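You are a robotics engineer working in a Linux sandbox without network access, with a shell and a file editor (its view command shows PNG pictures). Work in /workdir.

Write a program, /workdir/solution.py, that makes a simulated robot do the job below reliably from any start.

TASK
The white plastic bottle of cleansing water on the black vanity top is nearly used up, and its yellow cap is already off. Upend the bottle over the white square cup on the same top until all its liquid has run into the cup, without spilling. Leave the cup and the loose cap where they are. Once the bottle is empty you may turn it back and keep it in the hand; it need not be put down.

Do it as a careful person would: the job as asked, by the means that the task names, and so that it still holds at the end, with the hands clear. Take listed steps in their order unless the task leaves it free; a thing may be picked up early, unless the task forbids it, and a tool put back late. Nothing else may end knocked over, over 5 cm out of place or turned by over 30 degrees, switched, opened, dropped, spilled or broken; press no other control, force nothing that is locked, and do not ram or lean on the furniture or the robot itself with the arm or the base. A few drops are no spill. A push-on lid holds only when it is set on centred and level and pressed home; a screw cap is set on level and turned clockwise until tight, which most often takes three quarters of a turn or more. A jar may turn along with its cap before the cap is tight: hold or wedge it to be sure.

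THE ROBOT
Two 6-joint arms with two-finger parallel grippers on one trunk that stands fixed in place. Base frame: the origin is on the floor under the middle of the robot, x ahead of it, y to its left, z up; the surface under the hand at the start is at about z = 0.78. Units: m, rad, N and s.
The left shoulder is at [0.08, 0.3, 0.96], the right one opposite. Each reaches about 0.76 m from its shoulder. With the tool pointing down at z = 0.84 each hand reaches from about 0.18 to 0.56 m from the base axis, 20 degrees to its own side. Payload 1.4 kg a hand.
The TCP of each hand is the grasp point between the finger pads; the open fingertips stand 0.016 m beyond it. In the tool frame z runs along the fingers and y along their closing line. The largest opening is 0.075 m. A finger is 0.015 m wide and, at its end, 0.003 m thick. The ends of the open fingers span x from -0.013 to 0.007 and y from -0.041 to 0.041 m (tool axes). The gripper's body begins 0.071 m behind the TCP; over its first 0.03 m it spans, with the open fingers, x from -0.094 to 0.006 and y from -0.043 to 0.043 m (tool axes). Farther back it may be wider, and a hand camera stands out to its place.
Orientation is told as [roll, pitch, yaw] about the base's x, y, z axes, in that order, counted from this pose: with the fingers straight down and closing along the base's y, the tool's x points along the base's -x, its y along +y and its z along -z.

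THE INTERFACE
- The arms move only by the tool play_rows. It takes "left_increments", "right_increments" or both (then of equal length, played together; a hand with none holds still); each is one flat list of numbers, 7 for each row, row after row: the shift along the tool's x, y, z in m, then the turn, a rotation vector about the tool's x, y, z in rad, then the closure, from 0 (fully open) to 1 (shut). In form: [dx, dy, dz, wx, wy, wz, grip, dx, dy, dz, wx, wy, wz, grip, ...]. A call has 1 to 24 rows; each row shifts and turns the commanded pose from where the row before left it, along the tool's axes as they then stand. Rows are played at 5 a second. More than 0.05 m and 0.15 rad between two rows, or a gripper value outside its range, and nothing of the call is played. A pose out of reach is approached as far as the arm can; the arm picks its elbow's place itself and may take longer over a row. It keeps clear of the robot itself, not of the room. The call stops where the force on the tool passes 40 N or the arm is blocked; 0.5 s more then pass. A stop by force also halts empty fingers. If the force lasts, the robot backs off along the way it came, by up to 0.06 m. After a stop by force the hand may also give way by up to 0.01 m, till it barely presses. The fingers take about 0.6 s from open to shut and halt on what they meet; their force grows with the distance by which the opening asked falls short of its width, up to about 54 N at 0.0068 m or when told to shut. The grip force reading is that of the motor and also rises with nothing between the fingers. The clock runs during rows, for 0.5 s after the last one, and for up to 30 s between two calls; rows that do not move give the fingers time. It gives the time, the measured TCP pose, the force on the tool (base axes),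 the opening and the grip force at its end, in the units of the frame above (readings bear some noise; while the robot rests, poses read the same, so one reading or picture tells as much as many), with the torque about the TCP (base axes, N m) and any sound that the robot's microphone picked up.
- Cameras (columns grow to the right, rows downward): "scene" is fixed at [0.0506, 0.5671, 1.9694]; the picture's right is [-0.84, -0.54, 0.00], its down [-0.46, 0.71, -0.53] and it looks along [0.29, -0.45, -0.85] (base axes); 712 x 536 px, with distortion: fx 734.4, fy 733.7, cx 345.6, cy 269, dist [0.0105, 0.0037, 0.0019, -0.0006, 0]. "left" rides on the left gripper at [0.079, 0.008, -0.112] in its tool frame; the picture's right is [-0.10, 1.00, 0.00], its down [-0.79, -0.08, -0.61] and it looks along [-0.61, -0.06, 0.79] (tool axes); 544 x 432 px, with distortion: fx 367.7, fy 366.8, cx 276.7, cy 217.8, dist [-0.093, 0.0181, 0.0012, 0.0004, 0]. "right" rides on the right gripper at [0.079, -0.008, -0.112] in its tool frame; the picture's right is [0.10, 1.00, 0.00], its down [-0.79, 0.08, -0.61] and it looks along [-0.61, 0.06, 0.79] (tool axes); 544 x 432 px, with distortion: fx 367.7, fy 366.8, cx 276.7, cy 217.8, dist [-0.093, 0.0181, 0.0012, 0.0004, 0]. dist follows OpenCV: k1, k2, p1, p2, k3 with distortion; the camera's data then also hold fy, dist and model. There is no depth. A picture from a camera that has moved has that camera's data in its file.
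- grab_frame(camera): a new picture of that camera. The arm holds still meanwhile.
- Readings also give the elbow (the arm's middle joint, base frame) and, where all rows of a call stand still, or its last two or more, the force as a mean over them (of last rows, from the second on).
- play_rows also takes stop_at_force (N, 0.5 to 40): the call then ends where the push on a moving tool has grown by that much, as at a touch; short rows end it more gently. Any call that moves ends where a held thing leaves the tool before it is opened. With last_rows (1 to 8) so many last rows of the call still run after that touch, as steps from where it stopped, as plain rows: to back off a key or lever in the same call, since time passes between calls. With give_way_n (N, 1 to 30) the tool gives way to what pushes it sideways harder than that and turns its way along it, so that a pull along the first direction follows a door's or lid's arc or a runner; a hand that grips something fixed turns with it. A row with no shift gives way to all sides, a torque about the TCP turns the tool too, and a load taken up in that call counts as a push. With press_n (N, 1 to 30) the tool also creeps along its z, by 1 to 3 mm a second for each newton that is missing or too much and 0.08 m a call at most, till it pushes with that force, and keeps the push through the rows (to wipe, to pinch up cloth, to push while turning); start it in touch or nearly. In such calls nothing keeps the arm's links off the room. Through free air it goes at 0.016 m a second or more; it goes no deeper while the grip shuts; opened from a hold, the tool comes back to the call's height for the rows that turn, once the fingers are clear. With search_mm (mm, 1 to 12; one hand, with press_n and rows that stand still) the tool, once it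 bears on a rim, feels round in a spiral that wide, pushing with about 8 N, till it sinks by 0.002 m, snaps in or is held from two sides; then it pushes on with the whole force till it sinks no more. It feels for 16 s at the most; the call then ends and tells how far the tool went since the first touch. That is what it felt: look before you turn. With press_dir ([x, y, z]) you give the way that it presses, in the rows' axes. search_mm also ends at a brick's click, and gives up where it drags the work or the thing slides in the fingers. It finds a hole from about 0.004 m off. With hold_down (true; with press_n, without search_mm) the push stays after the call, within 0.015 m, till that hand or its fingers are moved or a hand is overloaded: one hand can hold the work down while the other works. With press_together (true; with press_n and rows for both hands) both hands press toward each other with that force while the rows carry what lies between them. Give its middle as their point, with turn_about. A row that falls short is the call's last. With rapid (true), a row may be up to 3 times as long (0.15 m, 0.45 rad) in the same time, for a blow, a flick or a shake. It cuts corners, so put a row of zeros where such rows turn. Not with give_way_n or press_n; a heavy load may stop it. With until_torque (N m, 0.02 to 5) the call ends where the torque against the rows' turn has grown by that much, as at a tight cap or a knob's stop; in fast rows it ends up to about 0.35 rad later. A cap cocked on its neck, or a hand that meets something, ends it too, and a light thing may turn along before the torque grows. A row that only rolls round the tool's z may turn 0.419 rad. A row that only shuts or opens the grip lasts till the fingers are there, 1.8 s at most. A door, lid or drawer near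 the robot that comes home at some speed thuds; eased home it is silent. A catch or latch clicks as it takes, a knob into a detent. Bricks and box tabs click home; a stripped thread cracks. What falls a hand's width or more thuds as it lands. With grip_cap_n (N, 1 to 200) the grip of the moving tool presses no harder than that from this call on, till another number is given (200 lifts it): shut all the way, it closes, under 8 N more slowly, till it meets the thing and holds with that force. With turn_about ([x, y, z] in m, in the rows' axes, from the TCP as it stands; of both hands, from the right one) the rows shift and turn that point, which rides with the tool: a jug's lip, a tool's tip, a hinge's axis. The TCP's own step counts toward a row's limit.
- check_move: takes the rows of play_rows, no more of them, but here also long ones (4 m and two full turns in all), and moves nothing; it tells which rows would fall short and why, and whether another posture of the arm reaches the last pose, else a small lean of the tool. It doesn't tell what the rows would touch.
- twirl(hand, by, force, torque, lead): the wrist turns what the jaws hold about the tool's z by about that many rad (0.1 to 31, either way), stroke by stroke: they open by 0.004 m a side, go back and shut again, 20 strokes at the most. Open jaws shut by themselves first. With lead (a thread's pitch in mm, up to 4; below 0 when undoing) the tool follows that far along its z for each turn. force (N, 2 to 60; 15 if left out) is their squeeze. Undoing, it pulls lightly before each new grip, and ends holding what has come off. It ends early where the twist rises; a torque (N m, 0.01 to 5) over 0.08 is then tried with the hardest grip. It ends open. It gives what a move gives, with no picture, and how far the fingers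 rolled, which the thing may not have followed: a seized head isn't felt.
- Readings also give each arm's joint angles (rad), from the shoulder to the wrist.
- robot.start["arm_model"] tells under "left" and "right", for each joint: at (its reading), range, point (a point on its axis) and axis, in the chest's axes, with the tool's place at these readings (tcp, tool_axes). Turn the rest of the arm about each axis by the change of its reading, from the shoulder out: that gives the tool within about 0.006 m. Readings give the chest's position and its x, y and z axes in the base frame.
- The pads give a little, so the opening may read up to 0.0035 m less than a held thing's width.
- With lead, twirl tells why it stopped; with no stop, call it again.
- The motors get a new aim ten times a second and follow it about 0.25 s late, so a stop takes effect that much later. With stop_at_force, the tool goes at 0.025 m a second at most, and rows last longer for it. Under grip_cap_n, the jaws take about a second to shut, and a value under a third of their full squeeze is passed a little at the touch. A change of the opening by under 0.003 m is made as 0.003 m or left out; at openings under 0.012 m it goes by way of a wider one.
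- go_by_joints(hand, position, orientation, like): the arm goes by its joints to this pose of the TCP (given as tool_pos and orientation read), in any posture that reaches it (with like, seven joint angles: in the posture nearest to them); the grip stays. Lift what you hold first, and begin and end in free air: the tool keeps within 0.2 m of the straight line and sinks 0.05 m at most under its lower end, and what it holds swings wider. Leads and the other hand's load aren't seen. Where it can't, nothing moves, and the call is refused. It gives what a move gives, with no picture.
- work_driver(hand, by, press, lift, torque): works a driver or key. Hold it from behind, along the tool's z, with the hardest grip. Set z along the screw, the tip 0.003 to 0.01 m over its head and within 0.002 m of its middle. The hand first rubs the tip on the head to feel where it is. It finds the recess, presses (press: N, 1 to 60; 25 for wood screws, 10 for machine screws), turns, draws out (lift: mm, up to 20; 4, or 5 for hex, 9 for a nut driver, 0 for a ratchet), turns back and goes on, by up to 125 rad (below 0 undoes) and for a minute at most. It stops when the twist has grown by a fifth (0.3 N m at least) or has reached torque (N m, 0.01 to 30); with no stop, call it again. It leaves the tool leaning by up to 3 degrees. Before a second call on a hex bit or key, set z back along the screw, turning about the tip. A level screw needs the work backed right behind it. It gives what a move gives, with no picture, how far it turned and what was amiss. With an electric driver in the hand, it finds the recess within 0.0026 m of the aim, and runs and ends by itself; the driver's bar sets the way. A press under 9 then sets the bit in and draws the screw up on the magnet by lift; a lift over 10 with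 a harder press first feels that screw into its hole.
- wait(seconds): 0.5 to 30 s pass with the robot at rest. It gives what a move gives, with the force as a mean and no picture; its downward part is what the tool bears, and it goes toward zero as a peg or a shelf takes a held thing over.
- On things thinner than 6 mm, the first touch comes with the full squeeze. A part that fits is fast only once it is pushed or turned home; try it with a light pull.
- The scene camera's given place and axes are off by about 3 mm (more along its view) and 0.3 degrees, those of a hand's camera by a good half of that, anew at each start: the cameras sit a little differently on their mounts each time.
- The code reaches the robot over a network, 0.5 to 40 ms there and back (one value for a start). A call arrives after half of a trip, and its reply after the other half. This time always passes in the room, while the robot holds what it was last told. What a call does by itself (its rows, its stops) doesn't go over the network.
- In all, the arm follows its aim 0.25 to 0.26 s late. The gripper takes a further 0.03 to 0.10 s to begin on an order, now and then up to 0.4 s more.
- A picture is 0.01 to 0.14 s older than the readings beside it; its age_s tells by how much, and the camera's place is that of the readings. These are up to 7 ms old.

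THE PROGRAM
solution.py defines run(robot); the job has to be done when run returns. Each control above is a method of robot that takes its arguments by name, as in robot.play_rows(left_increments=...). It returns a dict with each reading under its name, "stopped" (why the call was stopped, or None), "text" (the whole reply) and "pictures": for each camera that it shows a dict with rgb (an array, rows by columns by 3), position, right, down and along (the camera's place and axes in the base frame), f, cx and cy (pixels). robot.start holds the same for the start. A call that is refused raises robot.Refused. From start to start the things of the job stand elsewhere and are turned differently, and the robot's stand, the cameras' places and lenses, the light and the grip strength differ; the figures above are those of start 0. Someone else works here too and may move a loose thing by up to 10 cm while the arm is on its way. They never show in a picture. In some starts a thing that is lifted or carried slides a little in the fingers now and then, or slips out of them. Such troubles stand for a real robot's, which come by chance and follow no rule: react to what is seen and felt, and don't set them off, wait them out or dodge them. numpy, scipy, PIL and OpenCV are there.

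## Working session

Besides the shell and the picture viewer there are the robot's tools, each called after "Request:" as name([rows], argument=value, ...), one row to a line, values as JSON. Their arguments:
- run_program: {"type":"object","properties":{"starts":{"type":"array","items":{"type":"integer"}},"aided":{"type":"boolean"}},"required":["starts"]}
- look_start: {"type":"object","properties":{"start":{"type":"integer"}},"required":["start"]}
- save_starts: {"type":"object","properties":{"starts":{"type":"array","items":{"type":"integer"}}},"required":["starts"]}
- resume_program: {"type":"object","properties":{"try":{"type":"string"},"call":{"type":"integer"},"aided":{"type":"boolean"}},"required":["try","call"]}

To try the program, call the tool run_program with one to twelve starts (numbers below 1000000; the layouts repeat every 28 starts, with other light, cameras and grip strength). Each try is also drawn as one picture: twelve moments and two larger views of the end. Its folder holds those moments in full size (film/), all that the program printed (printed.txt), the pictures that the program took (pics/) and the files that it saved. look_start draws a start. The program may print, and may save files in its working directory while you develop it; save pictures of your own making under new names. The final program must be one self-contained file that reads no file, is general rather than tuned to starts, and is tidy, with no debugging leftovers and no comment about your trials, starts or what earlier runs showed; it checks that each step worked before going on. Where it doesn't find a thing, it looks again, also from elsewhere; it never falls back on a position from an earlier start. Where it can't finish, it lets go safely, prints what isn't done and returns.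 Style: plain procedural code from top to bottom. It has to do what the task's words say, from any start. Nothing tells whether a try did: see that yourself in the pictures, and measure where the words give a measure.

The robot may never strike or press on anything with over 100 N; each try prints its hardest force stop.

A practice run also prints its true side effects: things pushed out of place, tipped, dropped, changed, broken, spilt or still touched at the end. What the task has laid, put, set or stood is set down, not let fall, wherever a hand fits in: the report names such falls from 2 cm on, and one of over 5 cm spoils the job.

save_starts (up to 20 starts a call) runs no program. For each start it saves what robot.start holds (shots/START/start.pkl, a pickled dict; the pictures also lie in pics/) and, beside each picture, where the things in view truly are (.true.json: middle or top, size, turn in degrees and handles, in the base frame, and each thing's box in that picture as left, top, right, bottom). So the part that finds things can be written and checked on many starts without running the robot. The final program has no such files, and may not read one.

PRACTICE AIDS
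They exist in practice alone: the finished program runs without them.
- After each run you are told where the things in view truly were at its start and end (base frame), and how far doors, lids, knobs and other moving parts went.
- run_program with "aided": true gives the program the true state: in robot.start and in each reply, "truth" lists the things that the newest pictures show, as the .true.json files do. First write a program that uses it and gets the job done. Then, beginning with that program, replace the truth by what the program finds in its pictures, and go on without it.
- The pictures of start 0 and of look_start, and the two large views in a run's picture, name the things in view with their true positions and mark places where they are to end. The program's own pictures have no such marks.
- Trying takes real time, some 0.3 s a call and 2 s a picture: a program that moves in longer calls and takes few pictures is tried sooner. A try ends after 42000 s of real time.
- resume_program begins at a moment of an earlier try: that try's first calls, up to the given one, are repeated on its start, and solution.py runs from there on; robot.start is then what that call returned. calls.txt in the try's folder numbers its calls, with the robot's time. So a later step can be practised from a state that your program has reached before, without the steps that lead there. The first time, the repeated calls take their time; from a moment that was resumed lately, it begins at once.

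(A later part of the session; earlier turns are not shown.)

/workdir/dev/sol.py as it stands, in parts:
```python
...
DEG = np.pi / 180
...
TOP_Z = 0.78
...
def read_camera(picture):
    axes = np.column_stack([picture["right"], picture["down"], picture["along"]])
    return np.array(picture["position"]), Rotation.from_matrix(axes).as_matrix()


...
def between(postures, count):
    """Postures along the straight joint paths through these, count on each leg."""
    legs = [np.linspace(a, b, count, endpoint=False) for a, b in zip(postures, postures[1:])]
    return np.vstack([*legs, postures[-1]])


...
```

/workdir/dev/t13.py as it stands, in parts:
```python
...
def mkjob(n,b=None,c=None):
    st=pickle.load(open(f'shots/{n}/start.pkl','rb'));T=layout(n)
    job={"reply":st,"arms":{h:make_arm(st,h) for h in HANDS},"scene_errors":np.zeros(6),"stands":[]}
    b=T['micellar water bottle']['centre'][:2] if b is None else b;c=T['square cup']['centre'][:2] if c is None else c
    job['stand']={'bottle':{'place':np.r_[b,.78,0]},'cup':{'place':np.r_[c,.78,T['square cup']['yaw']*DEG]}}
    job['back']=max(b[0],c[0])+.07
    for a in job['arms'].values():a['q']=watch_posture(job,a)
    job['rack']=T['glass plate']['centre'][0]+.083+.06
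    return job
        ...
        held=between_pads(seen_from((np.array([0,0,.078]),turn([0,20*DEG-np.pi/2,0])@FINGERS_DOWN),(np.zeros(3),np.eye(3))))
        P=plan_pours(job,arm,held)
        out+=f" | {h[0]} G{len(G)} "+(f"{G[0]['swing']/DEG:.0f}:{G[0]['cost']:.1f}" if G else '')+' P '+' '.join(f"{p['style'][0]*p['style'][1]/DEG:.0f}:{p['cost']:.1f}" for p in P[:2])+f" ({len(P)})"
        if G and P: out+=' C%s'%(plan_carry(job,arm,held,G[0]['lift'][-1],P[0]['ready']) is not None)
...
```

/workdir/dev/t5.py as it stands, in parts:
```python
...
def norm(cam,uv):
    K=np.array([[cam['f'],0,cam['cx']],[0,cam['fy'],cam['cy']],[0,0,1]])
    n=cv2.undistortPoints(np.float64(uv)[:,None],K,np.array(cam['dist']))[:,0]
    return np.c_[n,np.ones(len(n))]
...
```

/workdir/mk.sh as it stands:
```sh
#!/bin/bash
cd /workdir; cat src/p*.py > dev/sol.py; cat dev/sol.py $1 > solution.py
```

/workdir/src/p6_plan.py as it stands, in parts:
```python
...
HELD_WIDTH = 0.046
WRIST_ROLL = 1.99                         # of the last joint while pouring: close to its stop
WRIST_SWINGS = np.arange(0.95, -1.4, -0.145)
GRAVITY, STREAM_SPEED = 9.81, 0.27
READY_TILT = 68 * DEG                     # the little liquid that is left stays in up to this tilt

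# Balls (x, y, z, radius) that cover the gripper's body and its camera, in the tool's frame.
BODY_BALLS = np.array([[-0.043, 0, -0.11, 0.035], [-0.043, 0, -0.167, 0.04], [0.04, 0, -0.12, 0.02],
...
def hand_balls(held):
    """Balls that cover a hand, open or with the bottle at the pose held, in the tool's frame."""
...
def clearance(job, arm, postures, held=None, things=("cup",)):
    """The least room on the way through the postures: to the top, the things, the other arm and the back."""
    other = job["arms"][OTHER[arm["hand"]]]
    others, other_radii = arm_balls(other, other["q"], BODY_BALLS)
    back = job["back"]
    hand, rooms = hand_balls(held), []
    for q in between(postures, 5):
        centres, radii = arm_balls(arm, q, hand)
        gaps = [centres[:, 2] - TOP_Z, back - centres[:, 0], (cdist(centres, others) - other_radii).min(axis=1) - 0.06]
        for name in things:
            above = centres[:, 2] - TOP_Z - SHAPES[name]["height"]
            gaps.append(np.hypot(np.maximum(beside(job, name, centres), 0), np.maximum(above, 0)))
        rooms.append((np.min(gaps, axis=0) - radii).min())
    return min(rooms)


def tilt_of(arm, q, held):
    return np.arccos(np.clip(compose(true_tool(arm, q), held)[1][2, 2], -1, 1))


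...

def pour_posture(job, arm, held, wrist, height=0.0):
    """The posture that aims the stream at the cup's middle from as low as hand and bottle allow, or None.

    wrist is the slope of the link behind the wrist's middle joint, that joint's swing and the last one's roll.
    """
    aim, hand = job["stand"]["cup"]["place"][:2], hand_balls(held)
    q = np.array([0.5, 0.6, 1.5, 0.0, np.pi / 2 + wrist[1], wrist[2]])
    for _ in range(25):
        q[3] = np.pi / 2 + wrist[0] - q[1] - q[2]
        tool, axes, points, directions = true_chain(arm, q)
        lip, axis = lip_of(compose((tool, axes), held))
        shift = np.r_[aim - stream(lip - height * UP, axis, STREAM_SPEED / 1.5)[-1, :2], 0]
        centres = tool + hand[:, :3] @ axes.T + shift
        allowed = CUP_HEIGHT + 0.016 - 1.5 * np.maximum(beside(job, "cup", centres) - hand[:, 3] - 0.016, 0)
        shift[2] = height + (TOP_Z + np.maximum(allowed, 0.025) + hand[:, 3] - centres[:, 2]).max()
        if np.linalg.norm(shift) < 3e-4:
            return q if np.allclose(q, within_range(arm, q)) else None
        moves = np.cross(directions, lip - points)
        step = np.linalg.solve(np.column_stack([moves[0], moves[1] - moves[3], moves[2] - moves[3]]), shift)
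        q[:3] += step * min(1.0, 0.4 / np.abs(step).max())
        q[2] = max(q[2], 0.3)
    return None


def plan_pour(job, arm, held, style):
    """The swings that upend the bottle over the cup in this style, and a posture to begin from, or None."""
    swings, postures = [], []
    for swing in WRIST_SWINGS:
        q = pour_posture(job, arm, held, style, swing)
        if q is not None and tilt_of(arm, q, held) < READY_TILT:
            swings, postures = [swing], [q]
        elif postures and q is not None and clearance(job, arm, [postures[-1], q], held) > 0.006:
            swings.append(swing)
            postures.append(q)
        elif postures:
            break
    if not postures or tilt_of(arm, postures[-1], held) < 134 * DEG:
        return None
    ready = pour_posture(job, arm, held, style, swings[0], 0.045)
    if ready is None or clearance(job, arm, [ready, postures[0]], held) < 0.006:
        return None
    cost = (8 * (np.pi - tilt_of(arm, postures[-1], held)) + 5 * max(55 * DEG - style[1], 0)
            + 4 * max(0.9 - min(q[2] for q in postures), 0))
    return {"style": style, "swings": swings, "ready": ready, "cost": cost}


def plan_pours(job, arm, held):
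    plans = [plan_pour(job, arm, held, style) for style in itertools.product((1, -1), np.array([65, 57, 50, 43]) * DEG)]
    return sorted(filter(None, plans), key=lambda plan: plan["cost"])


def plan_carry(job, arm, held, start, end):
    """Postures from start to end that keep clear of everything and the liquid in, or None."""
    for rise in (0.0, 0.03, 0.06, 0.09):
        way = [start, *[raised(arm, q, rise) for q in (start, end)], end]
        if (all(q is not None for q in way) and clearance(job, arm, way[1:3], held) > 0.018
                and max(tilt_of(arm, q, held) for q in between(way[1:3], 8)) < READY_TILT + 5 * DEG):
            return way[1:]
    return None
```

View /workdir/pics/x.png

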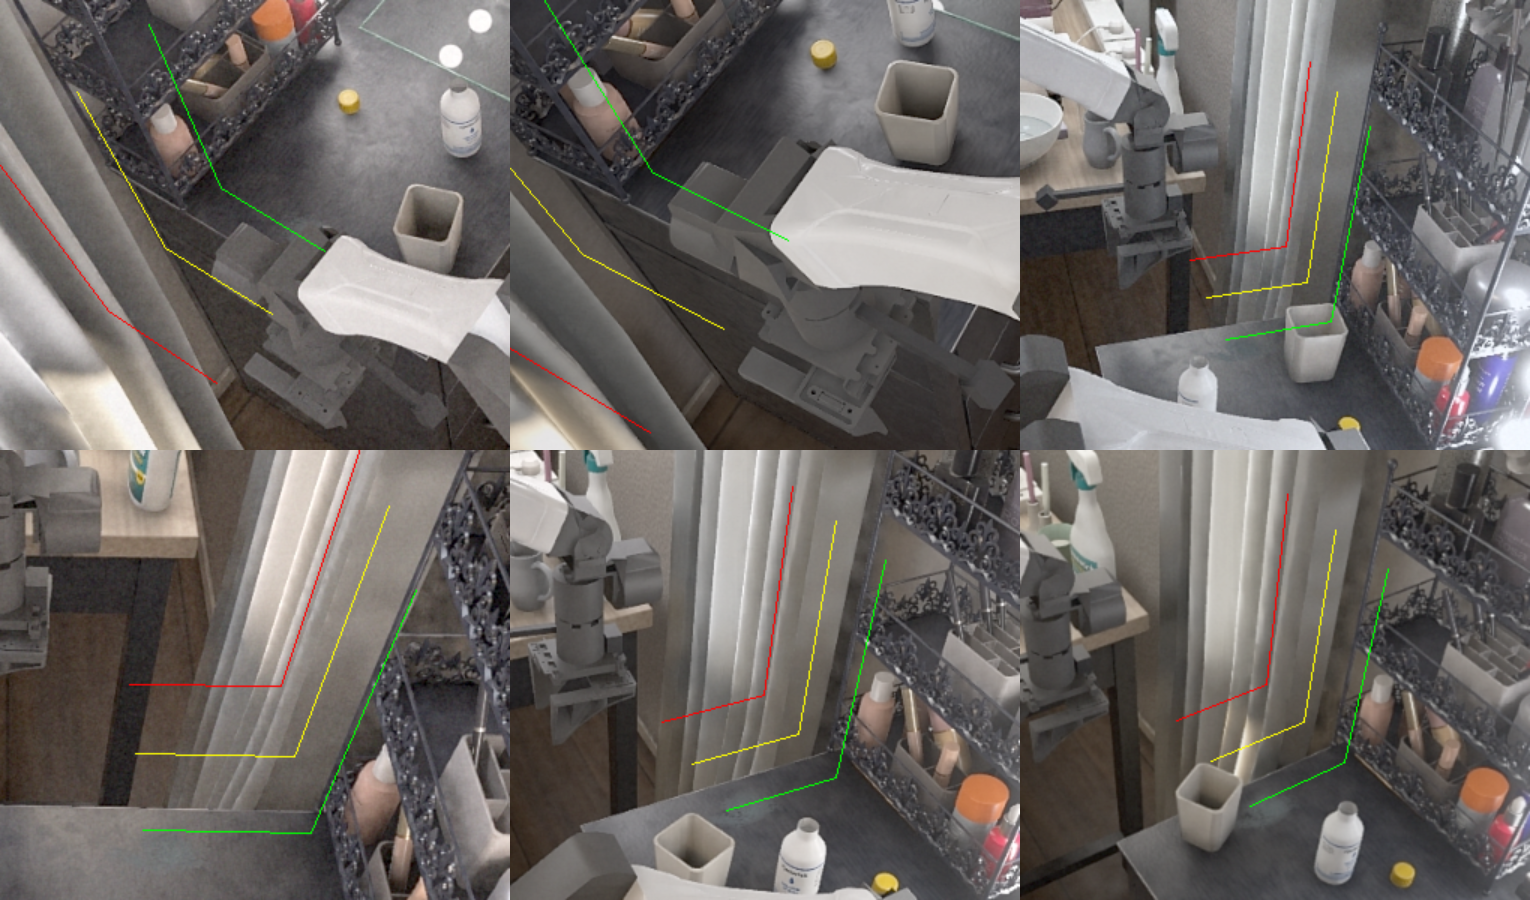

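```bash
cd /workdir; python3 - <<'E'
import sys;sys.path.insert(0,'dev')
from t13 import *
job=mkjob(0);pic=job['reply']['pictures']['scene'];C,R=read_camera(pic)
for px in [(196,507),(178,520),(150,532),(120,445)]:
    d=R@[(px[0]-pic['cx'])/pic['f'],(px[1]-pic['cy'])/pic['f'],1]
    print(px,[(C+d*(z-C[2])/d[2]-[.69,-.04,0]).round(2) for z in(0.02,.1,.3)])
E
```

```text
(196, 507) [array([-0.04,  0.4 ,  0.02]), array([-0.07,  0.41,  0.1 ]), array([-0.13,  0.43,  0.3 ])]
(178, 520) [array([-0.03,  0.45,  0.02]), array([-0.05,  0.46,  0.1 ]), array([-0.11,  0.47,  0.3 ])]
(150, 532) [array([0.02, 0.51, 0.02]), array([-0.01,  0.52,  0.1 ]), array([-0.08,  0.53,  0.3 ])]
(120, 445) [array([0.24, 0.38, 0.02]), array([0.2 , 0.39, 0.1 ]), array([0.11, 0.41, 0.3 ])]
```

```bash
cd /workdir; python3 - <<'E'
s=open('src/p6_plan.py').read()
s=s.replace('''WRIST_ROLL = 1.99                         # of the last joint while pouring: close to its stop
WRIST_SWINGS = np.arange(0.95, -1.4, -0.145)
''','''''')
s=s.replace('''# Balls (x, y, z, radius)''','''# Upending takes two turns of the wrist, which keep the gripper above the stream: its last joint rolls
# almost to the stop, then its middle joint swings aside. A stage on this way is the wrist's slope, swing
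# and roll, and how far short of the cup's middle it aims. The flatter ways are for a cup that is far off.
POUR_WAYS = [between(np.array([[first * DEG, -0.4, 0.4, 0], [first * DEG, -0.4, 1.99, 0],
                               [last * DEG, -1.37, 1.99, short]]), 9) * [1, side, side, 1]
             for first, last, short in ((62, 62, 0), (54, 54, 0), (52, 44, 0.004), (46, 35, 0.014))
             for side in (1, -1)]

# Balls (x, y, z, radius)''')
s=s.replace('''    back = job["back"]
''','')
s=s.replace('''        gaps = [centres[:, 2] - TOP_Z, back - centres[:, 0], (cdist(centres, others) - other_radii).min(axis=1) - 0.06]
''','''        gaps = [centres[:, 2] - TOP_Z, (cdist(centres, others) - other_radii).min(axis=1) - 0.06,
                job["rack"][0] - centres[:, 0],
                np.linalg.norm(np.maximum(job["rack"] + CURTAIN_CORNER - centres[:, :2], 0), axis=1)]
''').replace("to the top, the things, the other arm and the back.","to top, other arm, rack, curtain and things.")
s=s.replace("READY_TILT =","CURTAIN_CORNER = (-0.12, 0.125)           # from the rack's front left corner\nREADY_TILT =",1)
s=s.replace('''def pour_posture(job, arm, held, wrist, height=0.0):
    """The posture that aims the stream at the cup's middle from as low as hand and bottle allow, or None.

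    wrist is the slope of the link behind the wrist's middle joint, that joint's swing and the last one's roll.
    """
    aim, hand = job["stand"]["cup"]["place"][:2], hand_balls(held)
    q = np.array([0.5, 0.6, 1.5, 0.0, np.pi / 2 + wrist[1], wrist[2]])
''','''def pour_posture(job, arm, held, stage, height=0.0):
    """The posture at this stage that aims the stream into the cup from as low as the hand can go, or None."""
    slope, swing, roll, short = stage
    aim, hand = job["stand"]["cup"]["place"][:2] - [short, 0], hand_balls(held)
    q = np.array([0.5, 0.6, 1.5, 0.0, np.pi / 2 + swing, roll])
''').replace("np.pi / 2 + wrist[0]","np.pi / 2 + slope")
a=s.index('def plan_pour(');b=s.index('def plan_carry(')
s=s[:a]+'''def plan_pour(job, arm, held, way):
    """The stages of this way that upend the bottle over the cup, and a posture to begin from, or None."""
    stages, postures = [], []
    for stage in way:
        q = pour_posture(job, arm, held, stage)
        if q is not None and tilt_of(arm, q, held) < READY_TILT:
            stages, postures = [stage], [q]
        elif postures and q is not None and clearance(job, arm, [postures[-1], q], held) > 0.008:
            stages.append(stage)
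            postures.append(q)
        elif postures:
            break
    if not postures or tilt_of(arm, postures[-1], held) < EMPTY_TILT + 2 * DEG:
        return None
    ready = pour_posture(job, arm, held, stages[0], 0.04)
    if ready is None or clearance(job, arm, [ready, postures[0]], held) < 0.008:
        return None
    room = clearance(job, arm, [ready, *postures], held, things=())
    cost = (8 * (np.pi - tilt_of(arm, postures[-1], held)) + 100 * max(0.025 - room, 0)
            + 2 * max(0.9 - min(q[2] for q in postures), 0) + 0.5 * (way[0][2] < 0))
    return {"stages": stages, "ready": ready, "cost": cost}


def cheapest_first(plans):
    return sorted(filter(None, plans), key=lambda plan: plan["cost"])


'''+s[b:]
s=s.replace("stays in up to this tilt\n","stays in up to this tilt\nEMPTY_TILT = 128 * DEG                    # from here on the bottle's shoulder holds nothing back\n")
open('src/p6_plan.py','w').write(s)
s=open('dev/t13.py').read()
s=s.replace("    job['back']=max(b[0],c[0])+.07\n","").replace("job['rack']=T['glass plate']['centre'][0]+.083+.06","job['rack']=np.array(T['glass plate']['centre'][:2])+[.083+.067,.419+.22]")
s=s.replace("P=plan_pours(job,arm,held)","P=cheapest_first([plan_pour(job,arm,held,w) for w in POUR_WAYS])")
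s=s.replace("""{p['style'][0]*p['style'][1]/DEG:.0f}:{p['cost']:.1f}""","""{np.sign(p['stages'][0][2])*p['stages'][0][0]/DEG:.0f}:{p['cost']:.1f}t{tilt_of(arm,pour_posture(job,arm,held,p['stages'][-1]),held)/DEG:.0f}""")
open('dev/t13.py','w').write(s)
E
./mk.sh; python3 dev/t13.py 0 14 > /tmp/a.txt & python3 dev/t13.py 14 28 >/tmp/b.txt; wait; cat /tmp/a.txt /tmp/b.txt
```

```text
0 [ 0.53 -0.07] [0.47 0.08]  | l G1 30:3.4 P 62:4.3t150 54:4.4t148 (8) CTrue | r G7 0:2.9 P 62:4.3t150 54:4.4t148 (8) CTrue 1.0
1 [ 0.45 -0.16] [0.46 0.05]  | l G3 0:2.9 P 62:4.3t150 54:4.4t148 (8) CTrue | r G7 45:4.1 P 62:4.3t150 54:4.4t148 (8) CTrue 1.0
2 [ 0.62 -0.07] [0.54 0.05]  | l G1 30:4.2 P 62:4.3t150 54:4.4t148 (8) CTrue | r G5 0:2.9 P 54:4.6t148 62:4.9t150 (8) CTrue 1.0
3 [ 0.5  -0.09] [0.63 0.08]  | l G6 0:2.9 P 52:5.2t144 46:5.7t139 (6) CTrue | r G7 15:3.4 P  (0) 1.1
4 [ 0.67 -0.03] [0.51 0.03]  | l G0  P 62:4.3t150 54:4.4t148 (8) | r G3 15:3.0 P 62:4.3t150 54:4.4t148 (8) CTrue 1.0
5 [ 0.68 -0.02] [ 0.5  -0.01]  | l G1 -15:4.2 P 62:4.3t150 54:4.4t148 (8) CTrue | r G2 15:3.5 P 62:4.3t150 54:4.4t148 (8) CTrue 1.0
6 [ 0.65 -0.1 ] [ 0.43 -0.03]  | l G0  P 62:4.3t150 54:4.4t148 (8) | r G5 0:2.9 P 62:4.3t150 54:4.4t148 (8) CTrue 1.0
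7 [ 0.51 -0.03] [0.65 0.08]  | l G7 0:2.9 P 46:6.0t139 52:6.6t137 (2) CTrue | r G7 0:2.9 P  (0) 1.1
8 [0.52 0.02] [0.61 0.14]  | l G7 0:2.9 P 62:4.3t150 54:4.4t148 (8) CTrue | r G7 0:2.9 P  (0) 1.2
9 [ 0.55 -0.08] [0.63 0.13]  | l G6 0:2.9 P -54:5.1t148 -62:5.4t150 (8) CTrue | r G7 0:2.9 P  (0) 1.2
10 [ 0.62 -0.06] [0.62 0.06]  | l G2 30:3.6 P 52:5.2t144 46:5.7t139 (6) CTrue | r G6 0:2.9 P  (0) 1.0
11 [ 0.45 -0.08] [ 0.61 -0.04]  | l G7 0:2.9 P 46:6.6t137 -46:7.1t137 (2) CTrue | r G7 30:3.6 P 52:5.1t144 54:5.6t143 (6) CTrue 0.8
12 [ 0.51 -0.04] [ 0.61 -0.05]  | l G7 0:2.9 P 46:6.7t137 -46:7.1t137 (2) CTrue | r G7 0:3.0 P 54:4.9t148 52:5.0t144 (8) CTrue 0.8
13 [ 0.5  -0.01] [0.57 0.19]  | l G7 0:2.9 P 62:4.3t150 54:4.4t148 (8) CTrue | r G7 0:2.9 P  (0) 1.2
14 [0.51 0.03] [0.58 0.16]  | l G6 0:2.9 P 62:4.3t150 54:4.4t148 (8) CTrue | r G7 0:2.9 P  (0) 1.2
15 [ 0.49 -0.01] [0.63 0.13]  | l G7 0:2.9 P -54:5.3t148 -52:5.5t144 (8) CTrue | r G7 0:3.0 P  (0) 1.1
16 [0.62 0.08] [0.53 0.03]  | l G1 -45:4.8 P 62:4.3t150 54:4.4t148 (8) CTrue | r G0  P 62:4.3t150 54:4.4t148 (8) 0.9
17 [ 0.63 -0.06] [0.43 0.1 ]  | l G3 15:3.0 P 62:4.3t150 54:4.4t148 (8) CTrue | r G6 0:2.9 P 62:4.3t150 54:4.4t148 (8) CTrue 1.0
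18 [ 0.67 -0.04] [0.56 0.1 ]  | l G1 15:4.4 P 62:4.3t150 54:4.4t148 (8) CTrue | r G5 0:2.9 P 46:6.5t137 -46:7.0t137 (2) CTrue 0.9
19 [ 0.53 -0.1 ] [0.55 0.1 ]  | l G5 0:2.9 P 62:4.3t150 54:4.4t148 (8) CTrue | r G7 15:3.0 P 46:6.2t139 -46:6.7t139 (4) CTrue 1.0
20 [ 0.39 -0.07] [0.59 0.12]  | l G7 15:3.3 P -54:6.4t148 -52:6.9t144 (7) CTrue | r G7 -45:4.1 P  (0) 1.1
21 [ 0.54 -0.11] [0.6  0.05]  | l G4 0:2.9 P 54:4.8t148 52:5.0t144 (8) CTrue | r G7 0:2.9 P 46:6.4t139 -46:6.9t139 (2) CTrue 0.9
22 [ 0.42 -0.1 ] [0.41 0.14]  | l G4 0:2.9 P 62:4.3t150 54:4.4t148 (8) CTrue | r G7 -45:4.1 P 62:4.3t150 54:4.4t148 (8) CTrue 1.0
23 [ 0.62 -0.  ] [ 0.48 -0.07]  | l G3 0:2.9 P 62:4.3t150 54:4.4t148 (8) CTrue | r G2 45:5.0 P 62:4.3t150 54:4.4t148 (8) CTrue 1.0
24 [ 0.61 -0.12] [0.59 0.04]  | l G1 15:3.3 P 52:5.0t144 54:5.6t148 (5) CTrue | r G7 0:2.9 P 46:5.9t139 52:6.7t141 (2) CTrue 0.8
25 [ 0.48 -0.07] [0.44 0.05]  | l G1 45:4.7 P 62:4.3t150 54:4.4t148 (8) CTrue | r G6 30:3.4 P 62:4.3t150 54:4.4t148 (8) CTrue 1.0
26 [0.45 0.06] [0.64 0.13]  | l G7 -30:3.6 P 46:5.7t139 52:6.6t144 (3) CTrue | r G7 0:2.9 P  (0) 1.0
27 [ 0.59 -0.01] [0.48 0.04]  | l G0  P 62:4.3t150 54:4.4t148 (8) | r G3 30:3.4 P 62:4.3t150 54:4.4t148 (8) CTrue 1.0
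```

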